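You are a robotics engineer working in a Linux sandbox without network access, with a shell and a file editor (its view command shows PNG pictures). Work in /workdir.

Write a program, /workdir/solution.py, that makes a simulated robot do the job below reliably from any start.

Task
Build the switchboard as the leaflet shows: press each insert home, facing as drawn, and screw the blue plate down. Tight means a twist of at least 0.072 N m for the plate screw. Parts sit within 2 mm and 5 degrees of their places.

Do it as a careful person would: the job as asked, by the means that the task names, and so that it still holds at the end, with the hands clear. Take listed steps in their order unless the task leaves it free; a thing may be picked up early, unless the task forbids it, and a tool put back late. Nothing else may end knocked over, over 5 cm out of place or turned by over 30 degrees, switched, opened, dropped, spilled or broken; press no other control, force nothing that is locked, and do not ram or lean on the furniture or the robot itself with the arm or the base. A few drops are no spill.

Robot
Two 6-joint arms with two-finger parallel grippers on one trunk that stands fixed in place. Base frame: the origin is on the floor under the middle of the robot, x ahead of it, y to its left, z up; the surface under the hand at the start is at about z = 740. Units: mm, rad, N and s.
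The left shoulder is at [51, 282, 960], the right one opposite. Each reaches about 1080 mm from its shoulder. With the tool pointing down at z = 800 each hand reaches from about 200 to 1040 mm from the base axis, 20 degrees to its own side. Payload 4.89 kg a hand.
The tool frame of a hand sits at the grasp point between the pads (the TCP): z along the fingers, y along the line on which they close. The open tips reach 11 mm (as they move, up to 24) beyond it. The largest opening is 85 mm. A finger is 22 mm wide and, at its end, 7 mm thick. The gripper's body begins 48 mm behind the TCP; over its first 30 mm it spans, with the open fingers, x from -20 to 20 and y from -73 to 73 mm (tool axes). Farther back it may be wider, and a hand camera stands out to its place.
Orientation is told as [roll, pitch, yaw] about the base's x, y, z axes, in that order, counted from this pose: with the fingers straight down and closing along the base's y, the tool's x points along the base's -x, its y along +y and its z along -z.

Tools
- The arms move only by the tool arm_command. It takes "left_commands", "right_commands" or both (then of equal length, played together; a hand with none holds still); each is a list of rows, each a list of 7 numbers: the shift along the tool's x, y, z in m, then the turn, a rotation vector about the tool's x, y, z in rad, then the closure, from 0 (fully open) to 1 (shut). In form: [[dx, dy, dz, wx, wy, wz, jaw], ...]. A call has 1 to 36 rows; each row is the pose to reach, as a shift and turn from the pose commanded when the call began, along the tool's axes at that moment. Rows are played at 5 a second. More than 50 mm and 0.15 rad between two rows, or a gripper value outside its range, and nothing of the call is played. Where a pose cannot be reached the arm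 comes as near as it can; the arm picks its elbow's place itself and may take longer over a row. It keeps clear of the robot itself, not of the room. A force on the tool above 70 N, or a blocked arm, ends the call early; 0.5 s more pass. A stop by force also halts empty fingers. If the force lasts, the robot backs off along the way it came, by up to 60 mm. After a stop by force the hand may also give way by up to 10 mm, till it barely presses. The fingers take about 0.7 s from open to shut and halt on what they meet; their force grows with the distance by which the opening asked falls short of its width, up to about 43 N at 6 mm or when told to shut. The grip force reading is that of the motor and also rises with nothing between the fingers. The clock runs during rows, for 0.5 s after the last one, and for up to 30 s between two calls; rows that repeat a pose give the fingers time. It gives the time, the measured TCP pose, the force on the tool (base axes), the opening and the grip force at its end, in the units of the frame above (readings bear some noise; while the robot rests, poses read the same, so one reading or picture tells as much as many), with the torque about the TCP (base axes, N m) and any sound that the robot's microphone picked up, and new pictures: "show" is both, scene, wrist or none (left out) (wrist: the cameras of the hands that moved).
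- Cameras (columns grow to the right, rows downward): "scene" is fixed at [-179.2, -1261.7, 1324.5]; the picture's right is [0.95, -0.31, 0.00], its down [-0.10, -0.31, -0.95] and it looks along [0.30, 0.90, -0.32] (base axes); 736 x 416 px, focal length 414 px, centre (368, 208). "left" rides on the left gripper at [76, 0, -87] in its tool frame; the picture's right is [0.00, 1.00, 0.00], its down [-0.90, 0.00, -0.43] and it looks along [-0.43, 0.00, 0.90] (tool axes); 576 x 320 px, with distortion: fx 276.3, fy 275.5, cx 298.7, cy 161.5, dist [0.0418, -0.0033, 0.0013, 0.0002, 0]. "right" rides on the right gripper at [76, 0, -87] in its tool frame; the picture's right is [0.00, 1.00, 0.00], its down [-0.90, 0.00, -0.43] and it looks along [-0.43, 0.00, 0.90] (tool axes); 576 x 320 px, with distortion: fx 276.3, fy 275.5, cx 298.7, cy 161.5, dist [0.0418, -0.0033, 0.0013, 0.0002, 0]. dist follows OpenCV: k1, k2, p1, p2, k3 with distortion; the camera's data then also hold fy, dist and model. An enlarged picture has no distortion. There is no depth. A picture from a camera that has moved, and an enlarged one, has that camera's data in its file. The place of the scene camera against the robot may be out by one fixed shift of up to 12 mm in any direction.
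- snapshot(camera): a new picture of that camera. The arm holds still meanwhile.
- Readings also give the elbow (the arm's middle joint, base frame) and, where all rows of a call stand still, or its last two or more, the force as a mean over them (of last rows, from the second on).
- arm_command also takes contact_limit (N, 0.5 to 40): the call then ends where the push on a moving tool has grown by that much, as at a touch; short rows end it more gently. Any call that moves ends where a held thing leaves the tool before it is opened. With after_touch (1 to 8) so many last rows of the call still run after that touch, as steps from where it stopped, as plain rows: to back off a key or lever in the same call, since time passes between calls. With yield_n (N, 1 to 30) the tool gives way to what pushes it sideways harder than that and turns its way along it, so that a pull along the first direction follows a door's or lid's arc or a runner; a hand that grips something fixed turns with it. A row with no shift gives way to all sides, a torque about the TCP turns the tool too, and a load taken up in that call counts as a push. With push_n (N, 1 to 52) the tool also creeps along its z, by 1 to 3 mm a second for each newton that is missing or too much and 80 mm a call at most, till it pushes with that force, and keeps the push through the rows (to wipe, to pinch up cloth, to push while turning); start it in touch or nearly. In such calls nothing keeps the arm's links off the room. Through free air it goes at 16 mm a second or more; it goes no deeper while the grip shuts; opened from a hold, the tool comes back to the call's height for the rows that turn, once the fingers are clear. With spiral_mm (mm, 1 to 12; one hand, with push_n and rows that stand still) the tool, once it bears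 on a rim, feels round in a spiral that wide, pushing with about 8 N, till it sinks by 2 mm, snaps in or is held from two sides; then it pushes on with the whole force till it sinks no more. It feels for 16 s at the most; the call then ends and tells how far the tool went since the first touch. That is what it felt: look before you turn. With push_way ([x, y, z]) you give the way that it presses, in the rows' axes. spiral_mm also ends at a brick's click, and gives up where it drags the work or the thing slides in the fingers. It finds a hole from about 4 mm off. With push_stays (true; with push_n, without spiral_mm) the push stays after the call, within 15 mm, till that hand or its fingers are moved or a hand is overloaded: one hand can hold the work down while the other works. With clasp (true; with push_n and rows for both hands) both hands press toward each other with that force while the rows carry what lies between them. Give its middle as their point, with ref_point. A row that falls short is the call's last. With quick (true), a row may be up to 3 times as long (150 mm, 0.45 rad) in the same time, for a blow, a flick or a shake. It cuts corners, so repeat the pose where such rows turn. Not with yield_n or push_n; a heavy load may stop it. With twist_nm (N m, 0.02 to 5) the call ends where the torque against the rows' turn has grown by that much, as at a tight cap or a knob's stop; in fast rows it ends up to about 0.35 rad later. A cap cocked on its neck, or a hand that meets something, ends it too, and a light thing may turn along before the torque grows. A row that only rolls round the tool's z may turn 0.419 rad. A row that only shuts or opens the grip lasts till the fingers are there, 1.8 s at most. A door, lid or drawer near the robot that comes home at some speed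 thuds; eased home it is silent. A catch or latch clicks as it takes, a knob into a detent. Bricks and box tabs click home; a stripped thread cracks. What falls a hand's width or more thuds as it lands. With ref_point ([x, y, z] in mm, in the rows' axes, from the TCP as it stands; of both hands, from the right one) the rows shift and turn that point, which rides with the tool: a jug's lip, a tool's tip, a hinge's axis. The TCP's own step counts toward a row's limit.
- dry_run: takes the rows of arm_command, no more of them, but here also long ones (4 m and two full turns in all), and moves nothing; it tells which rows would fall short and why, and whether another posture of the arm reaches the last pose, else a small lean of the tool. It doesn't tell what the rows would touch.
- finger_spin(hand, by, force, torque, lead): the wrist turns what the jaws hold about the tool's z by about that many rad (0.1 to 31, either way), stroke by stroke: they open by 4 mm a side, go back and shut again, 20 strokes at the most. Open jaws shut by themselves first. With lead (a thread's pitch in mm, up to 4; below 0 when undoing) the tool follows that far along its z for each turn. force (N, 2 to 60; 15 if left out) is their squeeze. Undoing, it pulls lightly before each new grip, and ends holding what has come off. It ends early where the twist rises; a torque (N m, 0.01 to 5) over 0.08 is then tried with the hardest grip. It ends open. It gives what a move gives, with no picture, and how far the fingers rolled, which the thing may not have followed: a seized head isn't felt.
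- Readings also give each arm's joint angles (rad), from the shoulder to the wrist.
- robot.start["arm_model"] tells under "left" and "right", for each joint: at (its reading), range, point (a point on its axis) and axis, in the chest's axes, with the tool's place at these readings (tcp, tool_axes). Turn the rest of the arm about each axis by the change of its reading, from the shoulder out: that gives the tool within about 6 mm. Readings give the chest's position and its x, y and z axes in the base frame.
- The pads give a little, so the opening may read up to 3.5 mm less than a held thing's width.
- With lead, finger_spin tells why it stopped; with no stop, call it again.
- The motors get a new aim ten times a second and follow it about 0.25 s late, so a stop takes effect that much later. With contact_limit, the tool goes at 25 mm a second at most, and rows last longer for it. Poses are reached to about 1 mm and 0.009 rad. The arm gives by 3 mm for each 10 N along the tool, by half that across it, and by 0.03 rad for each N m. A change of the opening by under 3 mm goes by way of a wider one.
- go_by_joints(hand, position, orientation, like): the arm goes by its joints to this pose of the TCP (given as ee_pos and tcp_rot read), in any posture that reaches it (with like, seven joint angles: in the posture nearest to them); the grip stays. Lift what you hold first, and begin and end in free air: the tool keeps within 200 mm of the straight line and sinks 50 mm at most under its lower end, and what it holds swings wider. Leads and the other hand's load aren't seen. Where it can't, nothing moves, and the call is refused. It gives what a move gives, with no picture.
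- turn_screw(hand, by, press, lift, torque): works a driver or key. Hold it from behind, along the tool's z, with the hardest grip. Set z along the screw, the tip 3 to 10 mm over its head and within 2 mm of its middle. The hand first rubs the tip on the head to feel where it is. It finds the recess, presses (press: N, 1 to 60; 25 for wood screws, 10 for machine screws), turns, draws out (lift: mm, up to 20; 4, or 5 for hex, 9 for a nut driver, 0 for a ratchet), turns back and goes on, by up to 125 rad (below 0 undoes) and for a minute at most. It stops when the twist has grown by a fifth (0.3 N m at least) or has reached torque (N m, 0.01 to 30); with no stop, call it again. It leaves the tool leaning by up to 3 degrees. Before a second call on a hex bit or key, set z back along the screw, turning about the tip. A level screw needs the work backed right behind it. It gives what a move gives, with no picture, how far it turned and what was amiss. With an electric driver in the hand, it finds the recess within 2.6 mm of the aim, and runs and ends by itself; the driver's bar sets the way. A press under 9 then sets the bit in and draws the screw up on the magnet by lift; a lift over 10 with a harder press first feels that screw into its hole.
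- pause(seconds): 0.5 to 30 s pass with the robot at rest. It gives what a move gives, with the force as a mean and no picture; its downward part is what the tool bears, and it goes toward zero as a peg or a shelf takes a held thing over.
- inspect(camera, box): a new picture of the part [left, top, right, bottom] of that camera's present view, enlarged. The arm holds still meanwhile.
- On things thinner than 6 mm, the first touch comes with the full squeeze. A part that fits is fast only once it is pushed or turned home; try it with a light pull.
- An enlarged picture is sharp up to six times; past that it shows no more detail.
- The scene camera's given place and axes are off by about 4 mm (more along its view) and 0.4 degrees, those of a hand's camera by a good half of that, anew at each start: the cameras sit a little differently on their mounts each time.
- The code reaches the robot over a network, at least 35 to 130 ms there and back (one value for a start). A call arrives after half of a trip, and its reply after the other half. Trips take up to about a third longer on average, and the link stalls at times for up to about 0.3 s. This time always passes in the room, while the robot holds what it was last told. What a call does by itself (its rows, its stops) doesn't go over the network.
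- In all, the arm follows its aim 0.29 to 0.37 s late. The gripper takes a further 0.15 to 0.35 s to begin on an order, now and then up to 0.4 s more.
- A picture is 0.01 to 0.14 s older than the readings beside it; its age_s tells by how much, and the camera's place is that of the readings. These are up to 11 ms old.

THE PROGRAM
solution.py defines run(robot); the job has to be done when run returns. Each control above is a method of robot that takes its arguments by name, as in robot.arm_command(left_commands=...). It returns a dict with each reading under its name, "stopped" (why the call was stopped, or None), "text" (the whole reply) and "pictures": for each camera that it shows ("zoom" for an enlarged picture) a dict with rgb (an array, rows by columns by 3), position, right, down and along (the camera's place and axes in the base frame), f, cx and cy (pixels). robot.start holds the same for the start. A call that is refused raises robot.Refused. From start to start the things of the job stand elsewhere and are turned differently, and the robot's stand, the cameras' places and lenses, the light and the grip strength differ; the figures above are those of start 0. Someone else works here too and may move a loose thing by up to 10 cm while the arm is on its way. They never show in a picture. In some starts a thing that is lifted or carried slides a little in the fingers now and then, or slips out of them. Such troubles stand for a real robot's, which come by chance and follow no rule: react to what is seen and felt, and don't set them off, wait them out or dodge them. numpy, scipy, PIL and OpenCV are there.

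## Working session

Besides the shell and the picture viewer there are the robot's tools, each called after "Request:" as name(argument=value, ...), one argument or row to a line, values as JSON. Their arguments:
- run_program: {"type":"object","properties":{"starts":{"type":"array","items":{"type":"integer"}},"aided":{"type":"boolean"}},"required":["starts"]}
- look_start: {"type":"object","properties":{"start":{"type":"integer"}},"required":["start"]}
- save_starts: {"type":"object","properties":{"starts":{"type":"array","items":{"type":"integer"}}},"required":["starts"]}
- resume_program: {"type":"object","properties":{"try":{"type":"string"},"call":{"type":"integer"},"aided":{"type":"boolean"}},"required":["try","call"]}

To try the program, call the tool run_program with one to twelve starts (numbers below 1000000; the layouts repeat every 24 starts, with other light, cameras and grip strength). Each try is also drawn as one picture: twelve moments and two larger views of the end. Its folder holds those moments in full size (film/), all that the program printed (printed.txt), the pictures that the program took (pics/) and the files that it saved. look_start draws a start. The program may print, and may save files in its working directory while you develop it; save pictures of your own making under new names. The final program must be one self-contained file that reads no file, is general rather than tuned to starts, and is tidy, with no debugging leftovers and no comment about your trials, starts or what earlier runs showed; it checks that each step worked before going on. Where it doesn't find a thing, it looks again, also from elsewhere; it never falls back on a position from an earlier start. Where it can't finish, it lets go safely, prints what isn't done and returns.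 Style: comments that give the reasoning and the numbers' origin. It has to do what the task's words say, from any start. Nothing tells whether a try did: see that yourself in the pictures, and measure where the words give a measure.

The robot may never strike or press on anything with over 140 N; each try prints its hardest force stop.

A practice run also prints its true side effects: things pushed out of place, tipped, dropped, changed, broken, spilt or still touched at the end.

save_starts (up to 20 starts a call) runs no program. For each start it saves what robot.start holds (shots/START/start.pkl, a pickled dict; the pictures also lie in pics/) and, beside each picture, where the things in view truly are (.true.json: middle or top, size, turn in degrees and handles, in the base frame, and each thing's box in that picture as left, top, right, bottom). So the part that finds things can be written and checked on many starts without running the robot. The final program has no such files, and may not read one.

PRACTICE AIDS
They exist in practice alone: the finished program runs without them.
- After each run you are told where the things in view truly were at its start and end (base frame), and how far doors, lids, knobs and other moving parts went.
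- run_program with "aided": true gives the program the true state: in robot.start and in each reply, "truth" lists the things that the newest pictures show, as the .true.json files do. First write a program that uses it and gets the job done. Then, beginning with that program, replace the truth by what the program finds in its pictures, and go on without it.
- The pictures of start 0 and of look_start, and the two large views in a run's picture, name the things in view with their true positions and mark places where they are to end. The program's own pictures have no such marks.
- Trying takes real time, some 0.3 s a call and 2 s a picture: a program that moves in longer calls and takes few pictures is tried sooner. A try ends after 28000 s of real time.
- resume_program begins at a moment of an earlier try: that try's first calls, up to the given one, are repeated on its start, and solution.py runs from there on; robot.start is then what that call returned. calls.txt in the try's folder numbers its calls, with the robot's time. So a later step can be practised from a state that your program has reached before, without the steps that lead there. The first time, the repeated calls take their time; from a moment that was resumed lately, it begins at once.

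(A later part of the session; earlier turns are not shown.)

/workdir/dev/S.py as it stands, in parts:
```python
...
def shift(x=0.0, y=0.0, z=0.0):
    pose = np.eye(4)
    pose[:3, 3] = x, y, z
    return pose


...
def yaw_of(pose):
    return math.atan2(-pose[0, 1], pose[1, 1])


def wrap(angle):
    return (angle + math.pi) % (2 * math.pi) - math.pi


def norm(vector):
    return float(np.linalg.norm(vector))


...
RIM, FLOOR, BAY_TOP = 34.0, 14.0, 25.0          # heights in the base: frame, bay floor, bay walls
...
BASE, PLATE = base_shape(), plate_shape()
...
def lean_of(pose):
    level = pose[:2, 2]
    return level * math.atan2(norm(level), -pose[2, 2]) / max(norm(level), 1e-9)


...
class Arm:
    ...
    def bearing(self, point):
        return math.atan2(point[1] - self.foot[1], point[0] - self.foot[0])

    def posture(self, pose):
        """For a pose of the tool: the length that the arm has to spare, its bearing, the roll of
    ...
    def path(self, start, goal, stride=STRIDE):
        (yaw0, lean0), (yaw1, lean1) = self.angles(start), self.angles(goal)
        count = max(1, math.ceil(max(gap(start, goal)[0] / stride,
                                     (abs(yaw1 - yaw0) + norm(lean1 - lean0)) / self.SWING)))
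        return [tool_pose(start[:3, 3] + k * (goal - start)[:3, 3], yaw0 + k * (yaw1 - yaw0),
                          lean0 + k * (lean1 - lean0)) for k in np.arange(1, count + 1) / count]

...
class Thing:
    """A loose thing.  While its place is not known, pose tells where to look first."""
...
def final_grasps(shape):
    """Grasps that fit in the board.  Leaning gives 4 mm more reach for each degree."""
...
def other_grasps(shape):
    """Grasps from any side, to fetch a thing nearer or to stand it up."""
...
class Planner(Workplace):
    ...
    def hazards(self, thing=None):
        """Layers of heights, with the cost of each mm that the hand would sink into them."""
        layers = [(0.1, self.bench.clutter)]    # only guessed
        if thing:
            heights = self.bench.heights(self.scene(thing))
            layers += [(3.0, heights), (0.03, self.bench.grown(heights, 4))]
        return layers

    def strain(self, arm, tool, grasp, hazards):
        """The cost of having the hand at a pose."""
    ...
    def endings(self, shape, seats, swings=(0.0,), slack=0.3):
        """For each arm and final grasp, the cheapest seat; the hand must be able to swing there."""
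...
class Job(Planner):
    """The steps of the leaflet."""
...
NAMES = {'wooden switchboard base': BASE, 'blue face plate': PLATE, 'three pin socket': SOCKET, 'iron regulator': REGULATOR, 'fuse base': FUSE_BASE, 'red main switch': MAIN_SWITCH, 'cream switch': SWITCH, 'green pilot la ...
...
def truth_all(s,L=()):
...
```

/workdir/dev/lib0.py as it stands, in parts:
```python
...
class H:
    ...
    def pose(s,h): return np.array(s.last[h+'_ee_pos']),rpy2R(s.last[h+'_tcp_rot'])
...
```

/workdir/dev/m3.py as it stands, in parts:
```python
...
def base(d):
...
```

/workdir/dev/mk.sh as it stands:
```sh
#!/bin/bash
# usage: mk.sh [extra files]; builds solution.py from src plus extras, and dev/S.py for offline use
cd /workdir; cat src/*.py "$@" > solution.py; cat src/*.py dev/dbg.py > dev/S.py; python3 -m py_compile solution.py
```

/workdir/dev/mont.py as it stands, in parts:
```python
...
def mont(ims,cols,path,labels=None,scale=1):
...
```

View /workdir/v/drv.png

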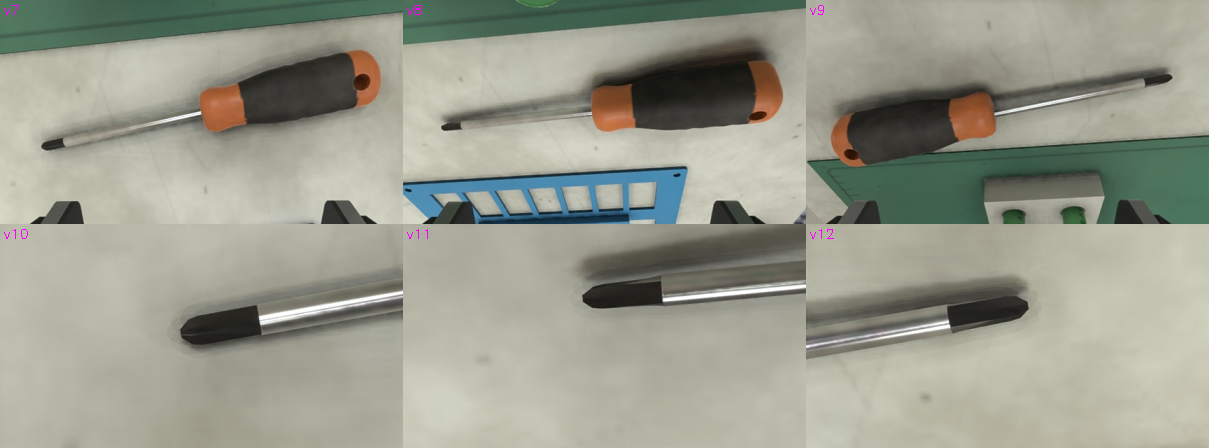

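View /workdir/runs/024_start4/film.png

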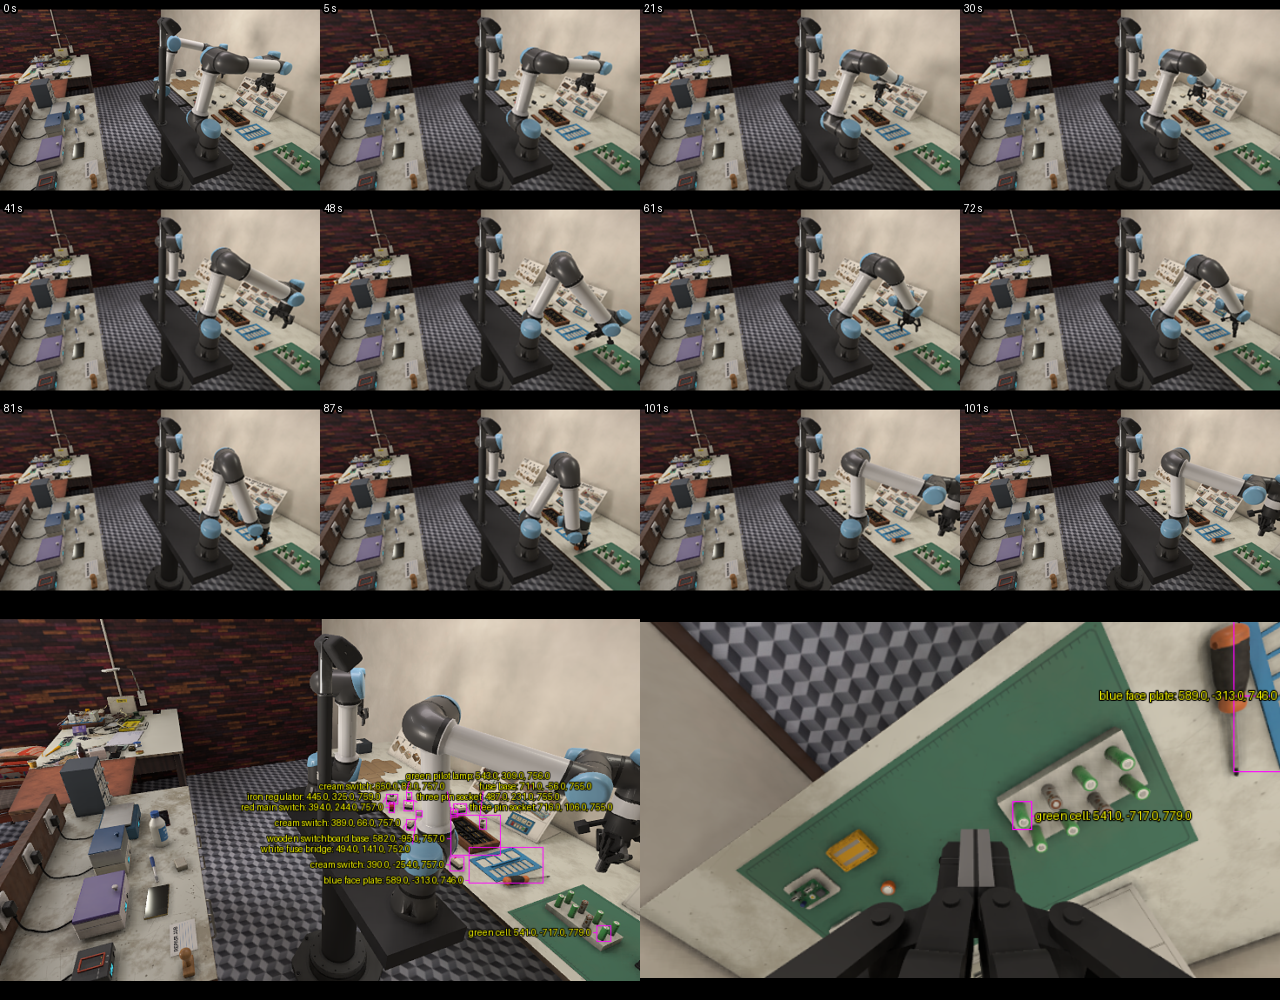

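```bash
cd /workdir; cat dev/dbg.py; cat dev/t21.py; cat dev/t19.py; cat dev/mont.py; grep -l finger_spin dev/*.py
```

```text
# ---- dev helpers
import pickle, time
np.set_printoptions(suppress=True, precision=2, linewidth=200)
def draw(view, shape, pose, others=(), s=2, reach=1.0, im=None):
    if im is None: im = cv2.resize(view.rgb.astype(np.uint8), None, fx=s, fy=s, interpolation=cv2.INTER_CUBIC)
    e = Edges(view, shape, pose, others).match(reach)
    for a, b, w in zip(e.at, e.found, e.weight):
        if w > 0.1: cv2.circle(im, tuple(np.round((b + 0.5) * s - 0.5).astype(int)), 1, (255, 0, 0), -1)
        cv2.circle(im, tuple(np.round((a + 0.5) * s - 0.5).astype(int)), 1, (0, 255, 0), -1)
    return im
NAMES = {'wooden switchboard base': BASE, 'blue face plate': PLATE, 'three pin socket': SOCKET, 'iron regulator': REGULATOR, 'fuse base': FUSE_BASE, 'red main switch': MAIN_SWITCH, 'cream switch': SWITCH, 'green pilot lamp': LAMP, 'black charging outlet': OUTLET, 'white fuse bridge': BRIDGE, 'plate screw': SCREW}
def true_things(T): return [(NAMES[t['name']], on_table(*t['centre'][:2], math.radians(t['yaw']))) for t in T if t['name'] in NAMES]
def P6(T): return np.r_[T[:3, 3], np.degrees(rotation_of(T))].round(2)
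def load_view(d, opening=None):
    v = View.__new__(View); v.rgb = d['rgb'].astype(np.float32); v.height, v.width = v.rgb.shape[:2]
    v.f, v.centre, v.stated, v.camera, v.tool = d['f'], d['centre'], d['stated'], d['camera'], d['tool']
    w = d.get('opening', 85) if opening is None else opening
    v.blinds = [(finger_shape(w), v.tool)] if v.tool is not None else []
    return v
def truth_of(s):
    import json
    return true_things(json.load(open('/workdir/shots/%d/pics/000_left.true.json'%(s%24)))['things'])
def truth_all(s,L=()):
    import json; T={}
    for c in 'left','right','scene':
        for t in json.load(open('/workdir/shots/%d/pics/000_%s.true.json'%(s%24,c)))['things']: T[t['name'],tuple(t['centre'])]=t
    for n,d in L:
        if n=='survey':
            for t in d['truth']: T[t['name'],tuple(t['centre'])]=t
    return true_things(T.values())

BY={s.name:s for s in NAMES.values()}
def load_run(folder):
    V=[]
    with open(folder+'/views.pkl','rb') as f:
        while True:
            try: d=pickle.load(f)
            except Exception: break
            V.append(d)
    return V
def view_of(d):
    v=load_view(dict(d,rgb=cv2.imdecode(d['jpg'],1))); v.scene=[(BY[n],p) for n,p in d['scene']]; v.n=d['n']; return v
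import sys; sys.path.insert(0,'dev')
from S import *
class R:
    Refused=Exception
for s in range(24):
    r=R(); r.start=pickle.load(open('shots/%d/start.pkl'%s,'rb')); j=Job(r); T=truth_all(s)
    b=[p for a,p in T if a is BASE][0]
    d=lambda p:min(norm((p-a.foot)[:2]) for a in j.arms)
    far=sorted([(int(d(p[:3,3])),a.name) for a,p in T if a is not BASE])[-3:]
    print(s,'holes',[int(d(carry(b,[x,y,0]))) for x,y in HOLES],'centre',int(d(b[:3,3])),'bays',max(int(d((b@p)[:3,3])) for a,p in INSERTS),far,[(int(p[0,3]),int(p[1,3]),int(math.degrees(yaw_of(p)))) for a,p in T if a is PLATE])
print(j.arms[0].foot,j.arms[0].span,j.arms[0].hand,j.arms[0].link,j.arms[0].offset)
import sys; sys.path.insert(0,'dev')
from S import *
class R:
    Refused=Exception
for s in map(int,sys.argv[1:]):
    r=R(); r.start=pickle.load(open('shots/%d/start.pkl'%s,'rb')); j=Job(r); T=truth_all(s)
    j.base=[p for a,p in T if a is BASE][0]; j.loose=[Thing(a,p) for a,p in T if a is not BASE]
    c=j.bench.cells(j.base[:3,3]); j.bench.bare[c[1]-150:c[1]+250,c[0]-100:c[0]+100]=1
    out=[]; t0=time.time()
    for sh,seats in [(a,[b]) for a,b in INSERTS]+[(PLATE,[shift(z=RIM)])]+[(SCREW,[shift(x,y,21)]) for x,y in HOLES]:
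        if not any(t.shape is sh for t in j.loose): out.append('-'); continue
        for k in range(4):
            try: p=j.plan(sh,seats,0)
            except Trouble as e: out.append(str(e)); break
            j.busy=p.arm; l=norm(lean_of(p.grasp.tool))
            out.append('%s%s%s%s'%(p.arm.side[0],'%.1f'%p.cost if p.cost>0.75 else '','/%.1f'%l if l>0.01 else '','>' if p.seat is None else ''))
            if p.seat is None: p.thing.pose=p.spot
            else: j.loose.remove(p.thing); j.fitted.append((sh,p.seat)); break
    tt=[]
    for x,y in HOLES:
        try: p=j.endings(SCREW,[shift(x,y,21)],(-.7,0,.7),0.01)[0]; tt.append('%s%.1f'%(p.arm.side[0],norm(lean_of(p.grasp.tool))))
        except Trouble: tt.append('NONE')
    print(s,'%.0fs'%(time.time()-t0),' '.join(out),'|',' '.join(tt),flush=True)
import numpy as np, cv2
def mont(ims,cols,path,labels=None,scale=1):
    ims=[i if i.ndim==3 else np.dstack([i]*3) for i in ims]
    if scale!=1: ims=[cv2.resize(np.ascontiguousarray(i),None,fx=scale,fy=scale,interpolation=cv2.INTER_AREA if scale<1 else cv2.INTER_CUBIC) for i in ims]
    h=max(i.shape[0] for i in ims); w=max(i.shape[1] for i in ims)
    W=np.zeros((h*((len(ims)+cols-1)//cols),w*cols,3),np.uint8)
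    for k,im in enumerate(ims):
        W[k//cols*h:k//cols*h+im.shape[0],k%cols*w:k%cols*w+im.shape[1]]=np.clip(im,0,255)
        if labels: cv2.putText(W,str(labels[k]),(k%cols*w+3,k//cols*h+14),0,0.45,(255,0,255),1)
    cv2.imwrite(path,W[...,::-1])
dev/x10.py
dev/x6.py
dev/x9.py
dev/xa.py
```

```bash
cd /workdir; grep -h "CURVE\|TRIAL" runs/023_start*/out.txt | cut -c1-260 | head -40
```

```text
  476 CURVE 15 4 [0.01, -0.03, 0.03, 0.03, 0.04, -0.01, 0.05, 0.03, -0.01] still 0.02 [-3.2 -2.3 15. ] [-1.5 -2.9 13.7] w 0.0 [([655.0, 15.0, 771.0], 133.0)]
  506 CURVE 15 4 [0.0, -0.01, 0.02, 0.03, 0.01, 0.03, -0.01, 0.04, 0.02] still 0.03 [-2.8 -1.3 14.5] [-1.  -1.1 12.7] w 0.0 [([655.0, 16.0, 771.0], 77.0)]
  537 CURVE 30 4 [0.0, 0.03, -0.04, 0.01, 0.06, 0.05, 0.06, 0.08, 0.07] still 0.01 [-4.4 -3.2 31.2] [-1.2 -2.9 31.4] w 0.4 [([655.0, 16.0, 771.0], 68.0)]
  571 CURVE 30 4 [0.03, 0.06, 0.04, 0.03, 0.06, 0.04, 0.05, 0.09, 0.06] still 0.04 [-3.5 -2.9 31.3] [ 1.  -4.  29.4] w 0.1 [([655.0, 16.0, 771.0], 63.0)]
  604 CURVE 45 4 [0.0, 0.05, 0.07, 0.07, 0.04, 0.05, 0.14, 0.04, 0.12] still 0.05 [-8.8 -4.9 45.8] [-1.2 -7.5 45.6] w 1.3 [([656.0, 17.0, 771.0], 57.0)]
  636 CURVE 45 0 [0.01, 0.07, 0.13, 0.06, 0.14, 0.12, 0.14, 0.07, 0.11] still 0.03 [-8.5 -7.9 45.2] [-1.7 -5.1 44.5] w 0.2 [([657.0, 18.0, 771.0], 52.0)]
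  670 CURVE 45 6 [0.01, 0.09, 0.05, 0.06, 0.02, 0.03, 0.06, 0.08, 0.13] still 0.05 [-9.3 -7.8 45.4] [ 1.4 -8.8 46.8] w 6.9 [([658.0, 19.0, 771.0], 51.0)]
  703 CURVE 52 6 [0.03, 0.13, 0.15, 0.04, 0.09, 0.04, 0.05, 0.07, 0.14] still -0.01 [-9.3 -9.4 51.1] [-2.5 -3.1 50.6] w 8.3 [([660.0, 20.0, 771.0], 47.0)]
  736 CURVE 52 7.5 [0.0, 0.08, 0.05, 0.07, 0.09, 0.1, 0.14, 0.07, 0.14] still 0.04 [-2.8 -7.9 52. ] [-4.1  0.1 53.8] w 11.4 [([661.0, 21.0, 771.0], 43.0)]
  468 CURVE 15 4 [-0.03, 0.03, 0.02, 0.0, -0.01, 0.05, -0.01, 0.0, 0.0] still 0.02 [-3.2  0.3 15.5] [-1.6 -1.6 14.1] w 0.4 [([726.0, -155.0, 771.0], 76.0)]
  497 CURVE 15 4 [-0.01, 0.02, 0.03, 0.01, 0.02, 0.0, 0.04, 0.04, 0.06] still 0.02 [-2.5 -2.1 17.3] [-0.9 -1.8 15.4] w 0.0 [([726.0, -155.0, 771.0], -3.0)]
  527 CURVE 30 4 [-0.04, 0.03, 0.03, 0.01, 0.03, 0.05, 0.05, 0.07, 0.05] still 0.02 [-6.2 -2.4 30.9] [-0.8 -3.6 30.5] w 0.1 [([727.0, -155.0, 771.0], -15.0)]
  566 CURVE 30 4 [0.02, 0.06, 0.02, 0.05, 0.0, 0.11, 0.04, 0.05, 0.06] still 0.02 [-4.9 -2.7 31.3] [-1.5 -2.9 29.5] w 0.0 [([727.0, -155.0, 771.0], -20.0)]
  599 CURVE 45 4 [0.01, 0.07, 0.08, 0.06, 0.05, 0.05, 0.1, 0.08, 0.07] still 0.05 [-10.5  -5.2  45.8] [-0.8 -5.9 44.7] w 1.5 [([728.0, -154.0, 771.0], -24.0)]
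  627 CURVE 45 0 [0.04, 0.03, 0.06, 0.1, 0.07, 0.14, 0.05, 0.09, 0.07] still 0.04 [-8.8 -1.2 42.4] [-5.1 -5.3 46.1] w 0.0 [([728.0, -154.0, 771.0], -29.0)]
  663 CURVE 45 6 [0.03, 0.09, 0.02, 0.06, 0.05, 0.08, 0.1, 0.13, 0.11] still 0.06 [-11.1  -4.2  47. ] [ 0.1 -8.9 46.3] w 7.2 [([729.0, -153.0, 771.0], -30.0)]
  696 CURVE 52 6 [0.02, 0.11, 0.03, 0.02, 0.07, 0.08, 0.09, 0.14, 0.14] still 0.03 [-10.4  -4.9  52. ] [ -1.6 -11.4  51.6] w 7.9 [([730.0, -152.0, 771.0], -32.0)]
  728 CURVE 52 7.5 [-0.04, 0.21, 0.2, 0.2, 0.16, 0.15, 0.22, 0.18, 0.19] still 0.16 [-3.8  1.1  4.3] [-0.9 -6.7 52.1] w 8.8 [([725.0, -150.0, 771.0], -34.0)]
  816 TRIAL 0.08:0.01 0.10:0.21 0.12:0.68 0.15:1.00 0.20:0.99
 1200 CURVE 15 4 [0.01, -0.03, 0.01, 0.03, 0.07, 0.02, 0.01, -0.01, 0.05] still 0.05 [ 0.  -3.1 14.4] [-1.5 -1.6 15. ] w 0.0 [([859.0, -168.0, 771.0], -33.0)]
 1233 CURVE 15 4 [0.0, 0.05, 0.05, 0.06, 0.04, 0.04, 0.02, 0.04, 0.06] still 0.03 [ 0.9 -2.8 15.9] [ 1.3 -1.  15. ] w 0.1 [([858.0, -168.0, 771.0], -41.0)]
 1262 CURVE 30 4 [0.03, 0.02, 0.06, 0.03, 0.07, 0.07, 0.1, 0.05, 0.04] still 0.02 [-2.4  0.1 30. ] [ 2.2 -1.9 29.9] w 0.0 [([860.0, -168.0, 771.0], -45.0)]
 1304 CURVE 30 4 [-0.03, 0.05, 0.1, 0.06, 0.08, 0.11, 0.02, -0.02, 0.0] still 0.0 [-2.1 -0.3 32. ] [-6.1 -6.7 29.8] w 1.8 [([862.0, -166.0, 771.0], -49.0)]
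 1338 CURVE 45 4 [0.05, 0.08, 0.15, 0.16, 0.14, 0.1, 0.06, 0.12, 0.09] still 0.03 [-9.1 -0.2 44.6] [-8.1  2.6 46.4] w 8.8 [([863.0, -170.0, 771.0], -61.0)]
 1372 CURVE 45 0 [0.01, 0.01, 0.04, 0.02, 0.06, 0.12, 0.08, 0.13, 0.0] still 0.01 [-10.4   0.5  45.4] [-2.1  1.6 44.4] w 0.0 [([864.0, -171.0, 771.0], -62.0)]
 1414 CURVE 45 6 [0.02, 0.14, 0.1, 0.09, 0.09, 0.1, 0.14, 0.21, 0.14] still 0.13 [-8.9 -0.1 44.2] [ 6.3  1.5 43.5] w 6.0 [([861.0, -171.0, 771.0], -65.0)]
  494 CURVE 15 4 [0.0, 0.0, 0.02, 0.0, 0.0, -0.03, -0.01, 0.01, -0.01] still 0.01 [-0.7  0.7 15.3] [-0.1 -2.5 14.5] w 1.2 [([752.0, -76.0, 771.0], 159.0)]
  522 CURVE 15 4 [0.01, 0.04, 0.02, -0.01, 0.02, 0.05, 0.01, -0.03, 0.0] still -0.02 [-2.  -2.3 13.5] [ 1.7 -2.  15.2] w 0.6 [([752.0, -76.0, 771.0], 102.0)]
  555 CURVE 30 4 [0.02, 0.07, 0.06, 0.09, 0.05, 0.08, 0.08, 0.07, 0.07] still 0.04 [-4.6 -0.4 31. ] [-2.3 -5.  31.8] w 0.0 [([752.0, -76.0, 771.0], 84.0)]
  590 CURVE 30 4 [0.01, 0.05, 0.04, 0.01, 0.05, 0.04, 0.04, 0.01, 0.06] still 0.02 [-4.5 -1.4 30.7] [-2.2 -3.7 31. ] w 0.0 [([753.0, -75.0, 771.0], 79.0)]
  622 CURVE 45 4 [-0.02, 0.08, 0.01, 0.14, 0.12, 0.08, 0.09, 0.13, 0.1] still 0.03 [-10.3  -5.4  46. ] [-2.2 -6.4 44.8] w 0.0 [([753.0, -74.0, 771.0], 74.0)]
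  655 CURVE 45 0 [-0.01, 0.08, 0.11, 0.04, 0.09, 0.1, 0.1, 0.15, 0.07] still -0.02 [-9.5 -5.2 43.9] [-2.1 -3.9 42.9] w 0.0 [([755.0, -74.0, 771.0], 69.0)]
  699 CURVE 45 6 [0.0, -0.05, 0.01, 0.17, 0.38, 0.98, 1.23, 1.06, 1.06] still 1.04 [-9.4 -4.1 44.4] [-5.6 -6.1 47.2] w 88.2 []
  732 CURVE 52 6 [0.18, 0.28, 0.23, 0.28, 0.15, 0.4, 0.43, 0.16, 0.25] still 0.22 [-10.4  -5.9  51.2] [ -0.6 -16.   51.1] w 13.1 []
  773 CURVE 52 7.5 [0.14, 0.32, 0.31, -0.07, 0.1, 0.12, 0.6, 0.59, 0.15] still 0.01 [-8.7 -5.7 51.5] [-5.6 -3.7 20.6] w 76.0 []
  849 TRIAL 0.08:0.01 0.10:0.01 0.12:0.01 0.15:0.01 0.20:0.12
 1176 CURVE 15 4 [0.0, 0.02, 0.01, 0.06, 0.06, 0.06, 0.06, 0.04, 0.08] still 0.03 [-1.1  0.2  6.1] [-1.3 -1.7 13.9] w 4.2 []
 1204 CURVE 15 4 [0.02, 0.08, 0.04, 0.08, 0.07, 0.09, 0.09, 0.04, 0.06] still 0.03 [-1.4  0.1  3.9] [-2.  1. 16.] w 4.5 []
 1236 CURVE 30 4 [0.04, 0.1, 0.13, 0.11, 0.1, 0.15, 0.1, 0.13, 0.12] still 0.05 [-3.8 -0.9 28.4] [-0.2 -0.2 31.3] w 3.6 []
 1278 CURVE 30 4 [0.03, 0.11, 0.15, 0.12, 0.11, 0.13, 0.07, -0.07, 0.11] still 0.09 [-7.5  1.1 29.5] [-0.4  0.1 29.8] w 2.9 []
```

```bash
cd /workdir; dev/mk.sh; python3 dev/t21.py; cat dev/xa.py | head -60
```

```text
0 holes [737, 787, 657, 854] centre 751 bays 811 [(899, 'regulator'), (904, 'socket'), (963, 'fuse base')] [(764, -372, -6)]
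1 holes [617, 620, 495, 720] centre 604 bays 674 [(836, 'fuse bridge'), (845, 'regulator'), (875, 'cream switch')] [(543, -389, 1)]
2 holes [846, 734, 857, 726] centre 839 bays 868 [(948, 'fuse bridge'), (962, 'screw'), (1019, 'cream switch')] [(767, -239, -6)]
3 holes [814, 873, 748, 934] centre 853 bays 919 [(930, 'socket'), (960, 'regulator'), (974, 'fuse bridge')] [(795, -330, 0)]
4 holes [609, 617, 498, 718] centre 614 bays 688 [(727, 'socket'), (731, 'socket'), (745, 'fuse base')] [(589, -313, 0)]
5 holes [778, 831, 714, 904] centre 831 bays 884 [(895, 'charging outlet'), (968, 'screw'), (1004, 'socket')] [(797, -284, 2)]
6 holes [781, 791, 667, 889] centre 775 bays 843 [(942, 'socket'), (992, 'fuse base'), (1068, 'regulator')] [(726, -431, 1)]
7 holes [835, 795, 911, 707] centre 805 bays 871 [(930, 'screw'), (967, 'cream switch'), (998, 'socket')] [(783, -375, -2)]
8 holes [658, 698, 569, 773] centre 665 bays 728 [(849, 'main switch'), (913, 'cream switch'), (922, 'cream switch')] [(645, -430, 0)]
9 holes [719, 798, 689, 847] centre 812 bays 840 [(926, 'cream switch'), (963, 'screw'), (1021, 'socket')] [(775, -264, -6)]
10 holes [742, 739, 617, 846] centre 729 bays 800 [(875, 'screw'), (885, 'fuse bridge'), (891, 'socket')] [(772, -373, 7)]
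11 holes [777, 866, 744, 899] centre 854 bays 896 [(876, 'regulator'), (899, 'fuse base'), (973, 'charging outlet')] [(801, -250, 1)]
12 holes [776, 838, 710, 889] centre 808 bays 870 [(961, 'socket'), (988, 'fuse base'), (1016, 'regulator')] [(747, -326, 175)]
13 holes [663, 718, 587, 781] centre 678 bays 737 [(878, 'cream switch'), (879, 'socket'), (983, 'cream switch')] [(695, -492, -8)]
14 holes [756, 940, 818, 887] centre 843 bays 898 [(901, 'screw'), (998, 'regulator'), (1000, 'pilot lamp')] [(833, -449, 5)]
15 holes [695, 805, 682, 813] centre 792 bays 825 [(827, 'socket'), (875, 'socket'), (878, 'cream switch')] [(695, -280, 0)]
16 holes [800, 855, 736, 926] centre 850 bays 906 [(902, 'socket'), (966, 'cream switch'), (996, 'cream switch')] [(789, -280, 0)]
17 holes [787, 849, 719, 897] centre 812 bays 871 [(956, 'socket'), (992, 'charging outlet'), (995, 'cream switch')] [(848, -347, -7)]
18 holes [768, 837, 710, 882] centre 811 bays 872 [(960, 'socket'), (981, 'socket'), (1027, 'cream switch')] [(708, -322, 2)]
19 holes [532, 648, 551, 656] centre 642 bays 683 [(690, 'cream switch'), (738, 'fuse base'), (843, 'charging outlet')] [(540, -358, 0)]
20 holes [984, 766, 756, 992] centre 872 bays 958 [(999, 'regulator'), (1046, 'socket'), (1061, 'fuse bridge')] [(907, -429, -4)]
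21 holes [681, 762, 637, 794] centre 744 bays 786 [(907, 'charging outlet'), (914, 'regulator'), (1005, 'fuse bridge')] [(741, -294, -6)]
22 holes [819, 879, 749, 930] centre 840 bays 897 [(898, 'socket'), (928, 'regulator'), (980, 'fuse base')] [(737, -338, -3)]
23 holes [734, 759, 632, 846] centre 735 bays 800 [(914, 'cream switch'), (923, 'fuse bridge'), (934, 'cream switch')] [(743, -456, -1)]
[  60.  -420.2  959.8] 817.005852798105 242.00998 100.01611000000003 134.00212

# ---- dev: finger torque experiment
def _build(self):
    self.survey()
    self.install(PLATE, [shift(z=RIM)])
    seats = [shift(x, y, RIM + SHEET - SHANK) for x, y in HOLES]
    seat = self.install(SCREW, seats)
    plan = self.endings(SCREW, [seat], (-STROKE - 0.1, 0, STROKE + 0.1), 0.01)[0]
    arm = plan.arm; robot = arm.robot; S = dict(axis=self.base @ plan.seat, level=2.5)
    at = lambda angle, lift=0.0: shift(z=S['level'] + lift) @ S['axis'] @ turn(z=-angle) @ plan.grasp.tool
    tq = lambda: arm.reply[arm.side + '_ft_torque'][2]
    def truth():
        T = [t for t in robot.snapshot(camera=arm.side)['truth'] if t['name'] == 'plate screw' and norm(np.array(t['centre'][:2]) - S['axis'][:2, 3]) < 12]
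        return [(t['centre'], t['yaw']) for t in T]
    def centre():
        arm.asked = 24.0; self.travel(arm, at(0, 32)); self.track_board([arm.look()]); axis = self.base @ plan.seat; views = []
        for angle in STROKE, -STROKE:
            arm.move(arm.drawn_in(at(angle, 25)), rest=2); views.append(arm.look(corners(SCREW, axis), 8))
        ST['quiet'] += 1
        head, grade = max((fit(views, SCREW, shift(z=g) @ axis, (1, 1, 3, 0, 0, 0), others=[p for p in self.scene() if p[0] is not SCREW]) for g in (0.5, 2.5, STARTED)), key=lambda r: r[1])
        ST['quiet'] -= 1
        S['axis'] = shift(*(head - axis)[:2, 3]) @ axis; h = head[2, 3] - axis[2, 3]
        say('HEAD', round(h, 1), grade, truth())
        arm.asked = 13.0; arm.move(at(0, 20)); arm.creep(at(0, 3)); arm.servo(at(0, 2), 0.3, 0.05); self.bear(arm, 4)
        S['level'] += arm.pose[2, 3] - at(0)[2, 3] + 0.7; arm.move(at(0)); arm.move(at(-STROKE))
        return h
    def out(): arm.grip(13); arm.move(at(0)); arm.rise(25)
    def quiet(f, *a, **k):
        return f(*a, **k)
    def shut(o, lift=0.0): arm.play([arm.pose] * 3, [o] * 3)
    for _ in range(5):
        h = centre(); n = min(12, round((h - 0.6) / PITCH * math.pi / STROKE))
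        if n < 2: break
        self.strokes(arm, at, n, 0.4); out()
    # curve of torque over angle
    for k in range(14):
        shut(13); arm.move(at(-STROKE)); shut(0); row = [tq()]
        for j in range(1, 5):
            arm.play([at(-STROKE + 0.3 * (j - 1) + 0.06 * i) for i in range(1, 6)]); row.append(tq())
        ff = arm.reply[arm.side + '_finger_force']; w = arm.opening; dz = arm.pose[2, 3] - at(0)[2, 3]; fz = arm.force[2]
        shut(13); say('CURVE', k, row, 'ff', ff, 'w', w, 'dz %.1f' % dz, fz, truth())
    def trial(name, lift, **o):
        res = []
        for tw in 0.06, 0.08, 0.1, 0.12, 0.15:
            for _ in range(2):
                shut(13); arm.move(at(-0.5, lift))
                if o: arm.play([arm.pose] * 5, [13] * 5, **o)
                arm.play([arm.pose] * 3, [0] * 3); p = arm.pose
                arm.play([p @ turn(z=0.05 * j) for j in range(1, 19)], twist_nm=tw, **o)
                res.append('%.2f:%.2f%s' % (tw, gap(p, arm.pose)[1], 'F' if '70 N' in arm.stopped else ''))
        shut(13); say('TRIAL', name, *res, 'dz %.1f' % (arm.pose[2, 3] - at(0)[2, 3]), truth())
    out(); centre()
    trial('+0.7', 0.0); trial('+0.1', -0.6); out(); centre(); trial('-0.5', -1.2); trial('push4', -0.5, push_n=4); out(); centre(); trial('push10', -0.5, push_n=10)
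    for t in 0.08, 0.1, 0.12, 0.15:
        shut(13); arm.move(at(-0.3, -0.5))
        arm.read(robot.finger_spin(hand=arm.side, by=0.6, lead=0.8, torque=t, force=60)); say('SPIN', t, [l for l in arm.text.split('\n') if l.startswith(('fing', 'stro', 'stop'))], truth())
    out(); centre(); out()
    for o in 0, 4:
        res = []
        for tw in 0.06, 0.08, 0.1, 0.12, 0.15:
```

```bash
cd /workdir; python3 - <<'E'
import sys; sys.path.insert(0,'dev')
from S import *
from mont import mont
ims=[]
for s in 3,14,16,20,22,6:
    for c in 'left','right':
        ims.append(cv2.imread('shots/%d/pics/000_%s.png'%(s,c))[...,::-1])
mont(ims,2,'v/far.png',[s for s in (3,14,16,20,22,6) for _ in (0,1)],0.9)
import json
for s in 3,14,16,20,22:
    T={}
    for c in 'left','right','scene':
        for t in json.load(open('/workdir/shots/%d/pics/000_%s.true.json'%(s%24,c)))['things']: T[t['name'],tuple(t['centre'])]=t
    print(s,[(t['name'],t['centre'][:2],t['size'][:2],t['yaw']) for t in T.values() if t['name'] not in NAMES or 'base' in t['name'] and 'fuse' not in t['name'] or 'plate' in t['name']])
E
```

```text
3 [('wooden switchboard base', [842.0, -77.0], [244.0, 148.0], -92.0), ('blue face plate', [795.0, -330.0], [244.0, 148.0], 0.0), ('plate screw', [703.0, 228.0], [9.0, 9.0], 167.0), ('plate screw', [850.0, 250.0], [9.0, 9.0], 174.0)]
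14 [('wooden switchboard base', [874.0, -199.0], [244.0, 148.0], -60.0), ('blue face plate', [833.0, -449.0], [244.0, 148.0], 5.0), ('plate screw', [870.0, -24.0], [9.0, 9.0], 61.0), ('plate screw', [630.0, -108.0], [9.0, 9.0], -136.0)]
16 [('wooden switchboard base', [829.0, -56.0], [244.0, 148.0], -97.0), ('blue face plate', [789.0, -280.0], [244.0, 148.0], 0.0), ('plate screw', [627.0, -83.0], [9.0, 9.0], 86.0), ('plate screw', [714.0, -178.0], [9.0, 9.0], -39.0)]
20 [('wooden switchboard base', [905.0, -203.0], [244.0, 148.0], -162.0), ('blue face plate', [907.0, -429.0], [244.0, 148.0], -4.0), ('plate screw', [911.0, 84.0], [9.0, 9.0], -25.0), ('plate screw', [739.0, 22.0], [9.0, 9.0], -168.0)]
22 [('wooden switchboard base', [840.0, -107.0], [244.0, 148.0], -85.0), ('blue face plate', [737.0, -338.0], [244.0, 148.0], -3.0), ('plate screw', [745.0, 209.0], [9.0, 9.0], -36.0), ('plate screw', [615.0, 37.0], [9.0, 9.0], -52.0)]
```

View /workdir/v/far.png

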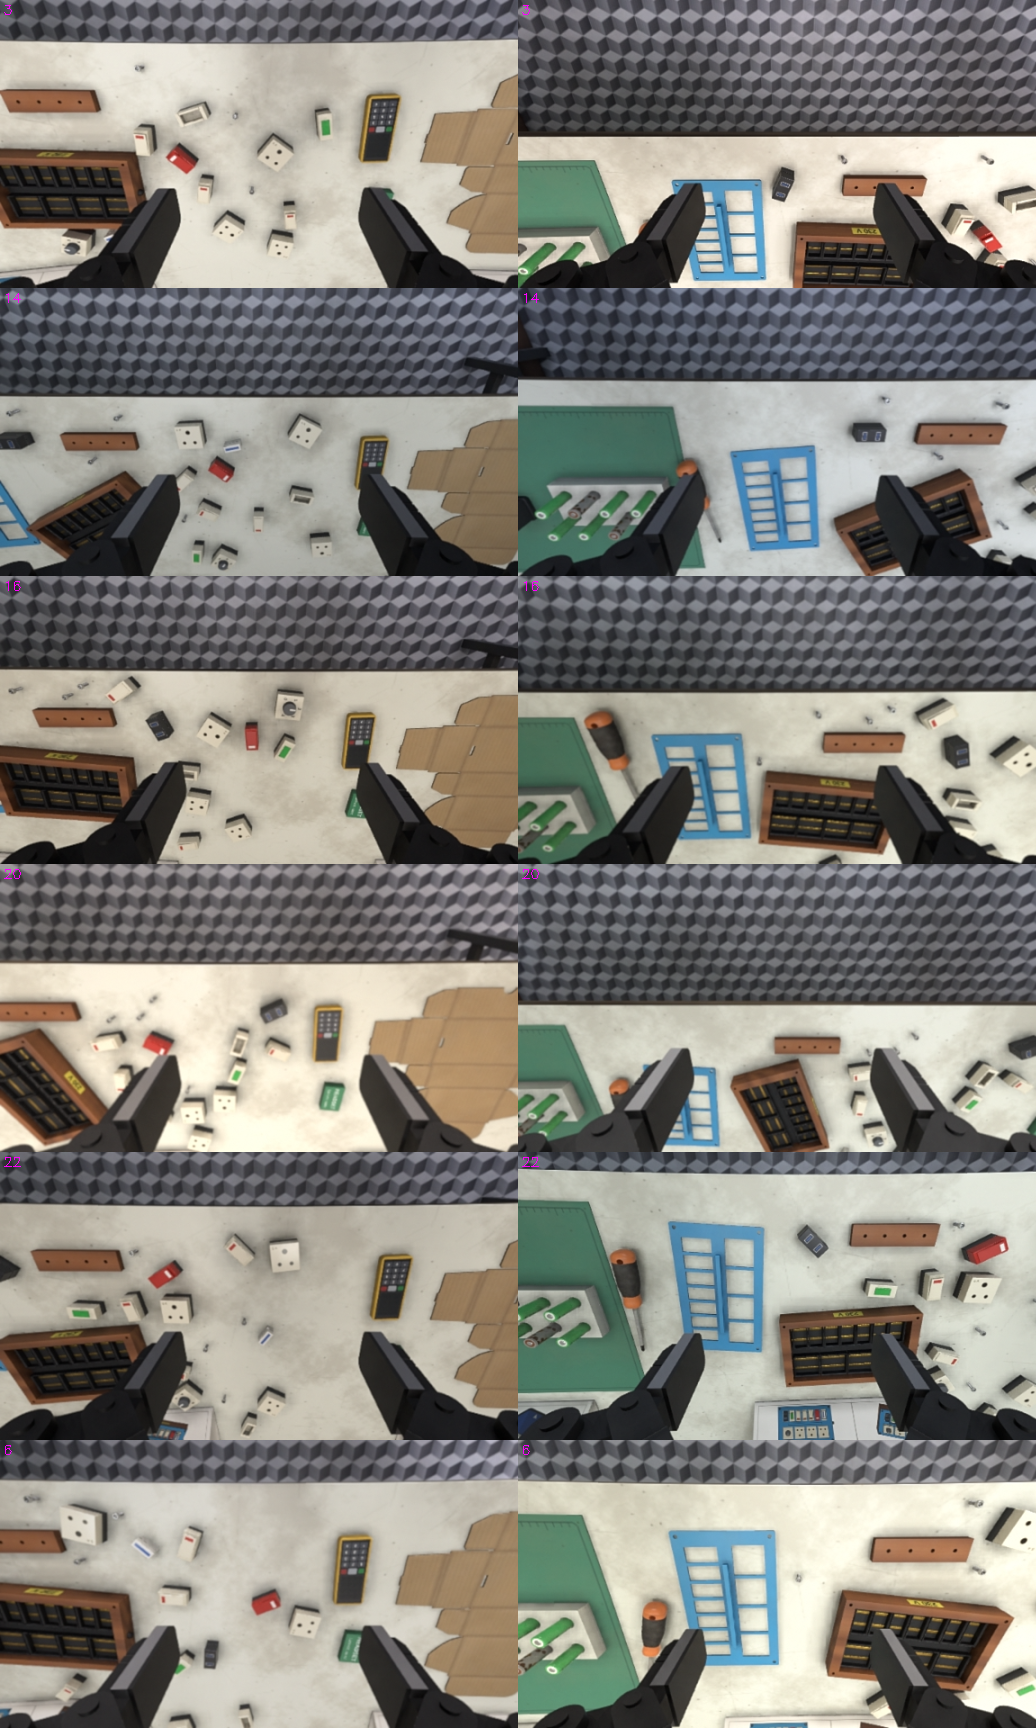

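```bash
cd /workdir; for s in 4 5; do grep -h "RUN\|HEAD" runs/023_start$s/out.txt | cut -c1-170 | head -26; done; grep -h RUN runs/023_start*/out.txt | grep -c torque
```

```text
  226 HEAD lean 0.0 5.1 0.84 (581.9 -96.5 739.5 y-92.9 t0.0) [([654.0, 15.0, 776.0], 86.0)]
  236 RUN 0 dz -0.9 sank 0.4 gone 3.00 [-0.7  0.6  7.5] -0.04 
  252 RUN 1 dz -0.4 sank 0.4 gone 3.00 [-1.6 -0.8  8.4] 0.04 
  266 RUN 2 dz -0.4 sank 0.4 gone 3.00 [-2.3 -1.5  6.7] -0.02 
  281 RUN 3 dz -0.4 sank 0.4 gone 3.00 [ 0.5 -2.1  7.4] -0.01 
  292 HEAD lean 0.0 3.1 0.84 (581.9 -96.4 739.5 y-92.9 t0.0) [([654.0, 15.0, 774.0], 126.0)]
  306 RUN 4 dz -0.1 sank 0.4 gone 3.00 [-2.9 -1.   8.6] 0.02 
  322 RUN 5 dz -0.6 sank 0.4 gone 3.00 [-1.2  1.1  7.3] 0.0 
  335 RUN 6 dz -0.5 sank 0.4 gone 3.00 [-1.7 -1.1  5.1] 0.0 
  354 RUN 7 dz -0.3 sank 0.2 gone 3.00 [-2.1 -1.2  8.4] 0.02 
  365 HEAD lean 0.0 1.7 0.84 (582.2 -96.2 739.6 y-93.0 t0.0) [([654.0, 15.0, 773.0], -179.0)]
  379 RUN 8 dz -0.4 sank 0.4 gone 3.00 [-2.5  0.   7.9] -0.01 
  398 RUN 9 dz -0.3 sank 0.4 gone 3.00 [-1.  -0.6  8.4] 0.02 
  418 RUN 10 dz -0.3 sank 0.4 gone 2.99 [-0.5 -1.1  7. ] -0.01 
  436 RUN 11 dz -0.6 sank 0.3 gone 2.99 [-1.2  0.6  6.8] 0.02 
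  447 HEAD lean 0.0 -0.4 0.9 (582.1 -96.0 739.7 y-93.0 t0.0) [([654.0, 15.0, 771.0], -113.0)]
  545 HEAD lean 0.0 -0.6 0.93 (582.9 -95.0 739.7 y-93.1 t0.0) [([655.0, 16.0, 771.0], 68.0)]
  645 HEAD lean 0.0 -0.1 0.88 (584.3 -92.6 739.7 y-93.3 t0.0) [([657.0, 18.0, 771.0], 52.0)]
  744 HEAD lean 0.0 -0.3 0.89 (587.3 -88.8 739.7 y-93.9 t0.0) [([661.0, 21.0, 771.0], 43.0)]
  215 HEAD lean 0.0 4.1 0.79 (806.5 -52.2 740.1 y-97.9 t0.0) [([725.0, -156.0, 776.0], 5.0)]
  229 RUN 0 dz -0.2 sank 0.3 gone 3.00 [-2.3 -2.4  9.1] 0.0 
  248 RUN 1 dz -0.1 sank 0.6 gone 3.00 [-1.3 -2.9  6. ] 0.04 
  267 RUN 2 dz -0.5 sank 0.5 gone 3.00 [ 0.3 -2.5  6.4] -0.03 
  286 RUN 3 dz -0.7 sank 0.4 gone 3.00 [-1.7 -2.8  8.7] 0.01 
  297 HEAD lean 0.0 3.1 0.74 (806.9 -52.2 740.1 y-97.9 t0.0) [([725.0, -156.0, 774.0], 66.0)]
  307 RUN 4 dz -0.4 sank 0.7 gone 3.00 [-0.9 -2.3  8.7] -0.04 
  325 RUN 5 dz -0.4 sank 0.4 gone 3.01 [-1.8 -3.7  6.1] -0.01 
  344 RUN 6 dz -0.4 sank 0.4 gone 3.00 [-2.5 -1.   8.7] 0.0 
  359 RUN 7 dz -0.5 sank 0.2 gone 3.00 [-2.2 -1.1  5.5] 0.02 
  370 HEAD lean 0.0 1.4 0.75 (807.1 -51.9 740.2 y-97.9 t0.0) [([725.0, -156.0, 773.0], 130.0)]
  385 RUN 8 dz -0.3 sank 0.3 gone 3.00 [-2.2 -2.9  7. ] 0.01 
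  399 RUN 9 dz -0.3 sank 0.5 gone 3.00 [-1.9 -2.7 10. ] 0.03 
  414 RUN 10 dz -0.4 sank 0.2 gone 3.00 [-2.5 -2.6  5.5] -0.03 
  433 RUN 11 dz -0.4 sank 0.3 gone 2.99 [-2.1 -0.4  5.9] 0.0 
  444 HEAD lean 0.0 0.1 0.75 (807.4 -51.5 740.2 y-97.8 t0.0) [([725.0, -155.0, 771.0], -172.0)]
  536 HEAD lean 0.0 -0.0 0.77 (808.3 -51.1 740.2 y-97.8 t0.0) [([727.0, -155.0, 771.0], -15.0)]
  636 HEAD lean 0.0 -0.7 0.81 (809.8 -49.5 740.3 y-97.7 t0.0) [([728.0, -154.0, 771.0], -29.0)]
  737 HEAD lean 0.0 -1.3 0.85 (809.0 -47.7 740.4 y-98.8 t0.0) [([725.0, -150.0, 771.0], -34.0)]
  824 HEAD lean 0.0 -0.8 0.8 (810.8 -46.6 740.7 y-98.6 t0.0) [([727.0, -149.0, 771.0], -37.0)]
  836 HEAD lean 0.43 4.6 0.78 (810.1 -47.1 739.9 y-98.4 t0.0) []
  854 RUN 0 dz -2.2 sank 1.0 gone 2.40 [-3.1 -3.3  8.3] -0.02 
  874 RUN 1 dz -0.2 sank 0.0 gone 2.39 [-1.2 -0.8  8.4] -0.01 
  890 RUN 2 dz -1.1 sank 0.7 gone 2.40 [-2.4 -3.1  7.6] -0.03 
  910 RUN 3 dz 0.8 sank 0.5 gone 2.39 [-2.8 -0.8 10.5] 0.02 
  922 HEAD lean 0.43 4.0 0.8 (810.4 -46.8 739.6 y-98.4 t0.0) []
0
```

```bash
cd /workdir; python3 - <<'E'
import sys; sys.path.insert(0,'dev')
from S import *
class R: Refused=Exception
s=20
r=R(); r.start=pickle.load(open('shots/%d/start.pkl'%s,'rb')); j=Job(r); T=truth_all(s)
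j.base=[p for a,p in T if a is BASE][0]; j.loose=[Thing(a,p) for a,p in T if a is PLATE]
for e in j.endings(PLATE,[shift(z=RIM)])[:8]:
    t=j.loose[0]; a=e.arm
    print(a.side,round(e.cost,2),np.round(lean_of(e.grasp.tool),2),np.round(a.posture(j.base@e.seat@e.grasp.tool)[:3],2),np.round(a.posture(t.pose@e.grasp.tool)[:3],2),j.strain(a,t.pose@e.grasp.tool,e.grasp,j.hazards(t)))
print(j.arms[0].offset,j.arms[1].offset)
E
python3 dev/t19.py 20 6
```

```text
right 0.02 [0. 0.] [50.02  0.1   0.22] [78.72 -0.17 -3.04] inf
right 0.22 [0.1 0. ] [21.79  0.1   0.21] [105.69  -0.17  -3.04] inf
right 0.22 [-0.1  0. ] [77.3   0.09  0.22] [50.72 -0.17 -3.05] inf
right 0.29 [0. 0.] [50.02  0.1  -2.92] [78.72 -0.17  0.1 ] 0.009962038446289866
right 0.42 [-0.2  0. ] [103.56   0.08   0.23] [22.19 -0.16 -3.05] inf
right 0.49 [-0.1  0. ] [77.3   0.09 -2.92] [50.72 -0.17  0.1 ] 0.20960797001884068
right 0.49 [0.1 0. ] [21.79  0.1  -2.93] [105.69  -0.17   0.1 ] 0.21023727116084912
right 0.62 [-0.3  0. ] [128.4    0.08   0.23] [-6.53 -0.16 -3.05] inf
134.06887 -134.05620000000002
20 13s l3.9> r1.2/0.2 l4.3/0.2> r l6.4/0.7> r r5.2/0.5> r r0.9/0.2 r/0.1 r r l2.9> r l2.8> r r0.8/0.2 no arm can get at it r r1.5/0.3 l2.7> r - - | NONE r0.0 r0.0 NONE
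6 7s r l1.3/0.2 r3.9/0.2> r no arm can get at it l4.6/0.3> l l l l r r/0.1 l1.4/0.2 l r r r - - | r0.0 r0.0 r0.0 r0.0
```

```bash
cd /workdir; cat > dev/t24.py <<'E'
import sys; sys.path.insert(0,'dev')
from S import *
class R: Refused=Exception
for s in range(24):
    r=R(); r.start=pickle.load(open('shots/%d/start.pkl'%s,'rb')); j=Job(r); T=truth_all(s)
    for sh,p in T:
        a=min(j.arms,key=lambda a:norm((p[:3,3]-a.foot)[:2])); d=norm((p[:3,3]-a.foot)[:2])
        if d<1000: continue
        res=[]
        for g in final_grasps(sh)+other_grasps(sh):
            t=p@g.tool; l=norm(lean_of(t))
            if l<1.25 and abs(t[2,1])<0.6:
                sp,b,roll,_=a.posture(t)
                if abs(roll)<3: res.append((round(l,2),round(sp),round(g.width)))
        best={}
        for l,sp,w in res: best[l]=max(best.get(l,(-999,0)),(sp,w))
        print(s,sh.name,int(d),'yaw-bearing',round(math.degrees(wrap(yaw_of(p)-a.bearing(p[:3,3])))),[(l,*best[l]) for l in sorted(best) if l>0.5])
E
python3 dev/t24.py
```

```text
2 cream switch 1019 yaw-bearing -132 [(0.52, 2, 22), (0.7, 25, 22), (0.87, 42, 22), (1.05, 44, 22), (1.22, 29, 22)]
5 socket 1004 yaw-bearing -54 [(0.52, 20, 45), (0.7, 41, 45), (0.87, 54, 45), (1.05, 54, 45), (1.22, 38, 45)]
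6 regulator 1068 yaw-bearing -148 [(0.52, -37, 45), (0.7, -13, 45), (0.87, 2, 45), (1.05, 0, 45), (1.22, -13, 45)]
9 socket 1021 yaw-bearing 56 [(0.52, 8, 45), (0.7, 33, 45), (0.87, 50, 45), (1.05, 54, 45), (1.22, 38, 45)]
12 regulator 1016 yaw-bearing -30 [(0.52, 21, 45), (0.7, 48, 45), (0.87, 67, 45), (1.05, 67, 45), (1.22, 53, 45)]
14 pilot lamp 1000 yaw-bearing -122 [(0.52, 31, 22), (0.7, 54, 22), (0.87, 69, 22), (1.05, 69, 22), (1.22, 55, 22)]
18 cream switch 1027 yaw-bearing 124 [(0.52, 2, 22), (0.7, 25, 22), (0.87, 39, 22), (1.05, 39, 22), (1.22, 24, 22)]
20 socket 1046 yaw-bearing -1 [(0.52, 4, 45), (0.7, 34, 45), (0.87, 54, 45), (1.05, 62, 45), (1.22, 53, 45)]
20 fuse bridge 1061 yaw-bearing 51 [(0.52, -43, 14), (0.7, -23, 14), (0.87, -12, 14), (1.05, -15, 14), (1.22, -31, 14)]
21 fuse bridge 1005 yaw-bearing 44 [(0.52, 8, 14), (0.7, 29, 14), (0.87, 43, 14), (1.05, 44, 14), (1.22, 30, 14)]
```

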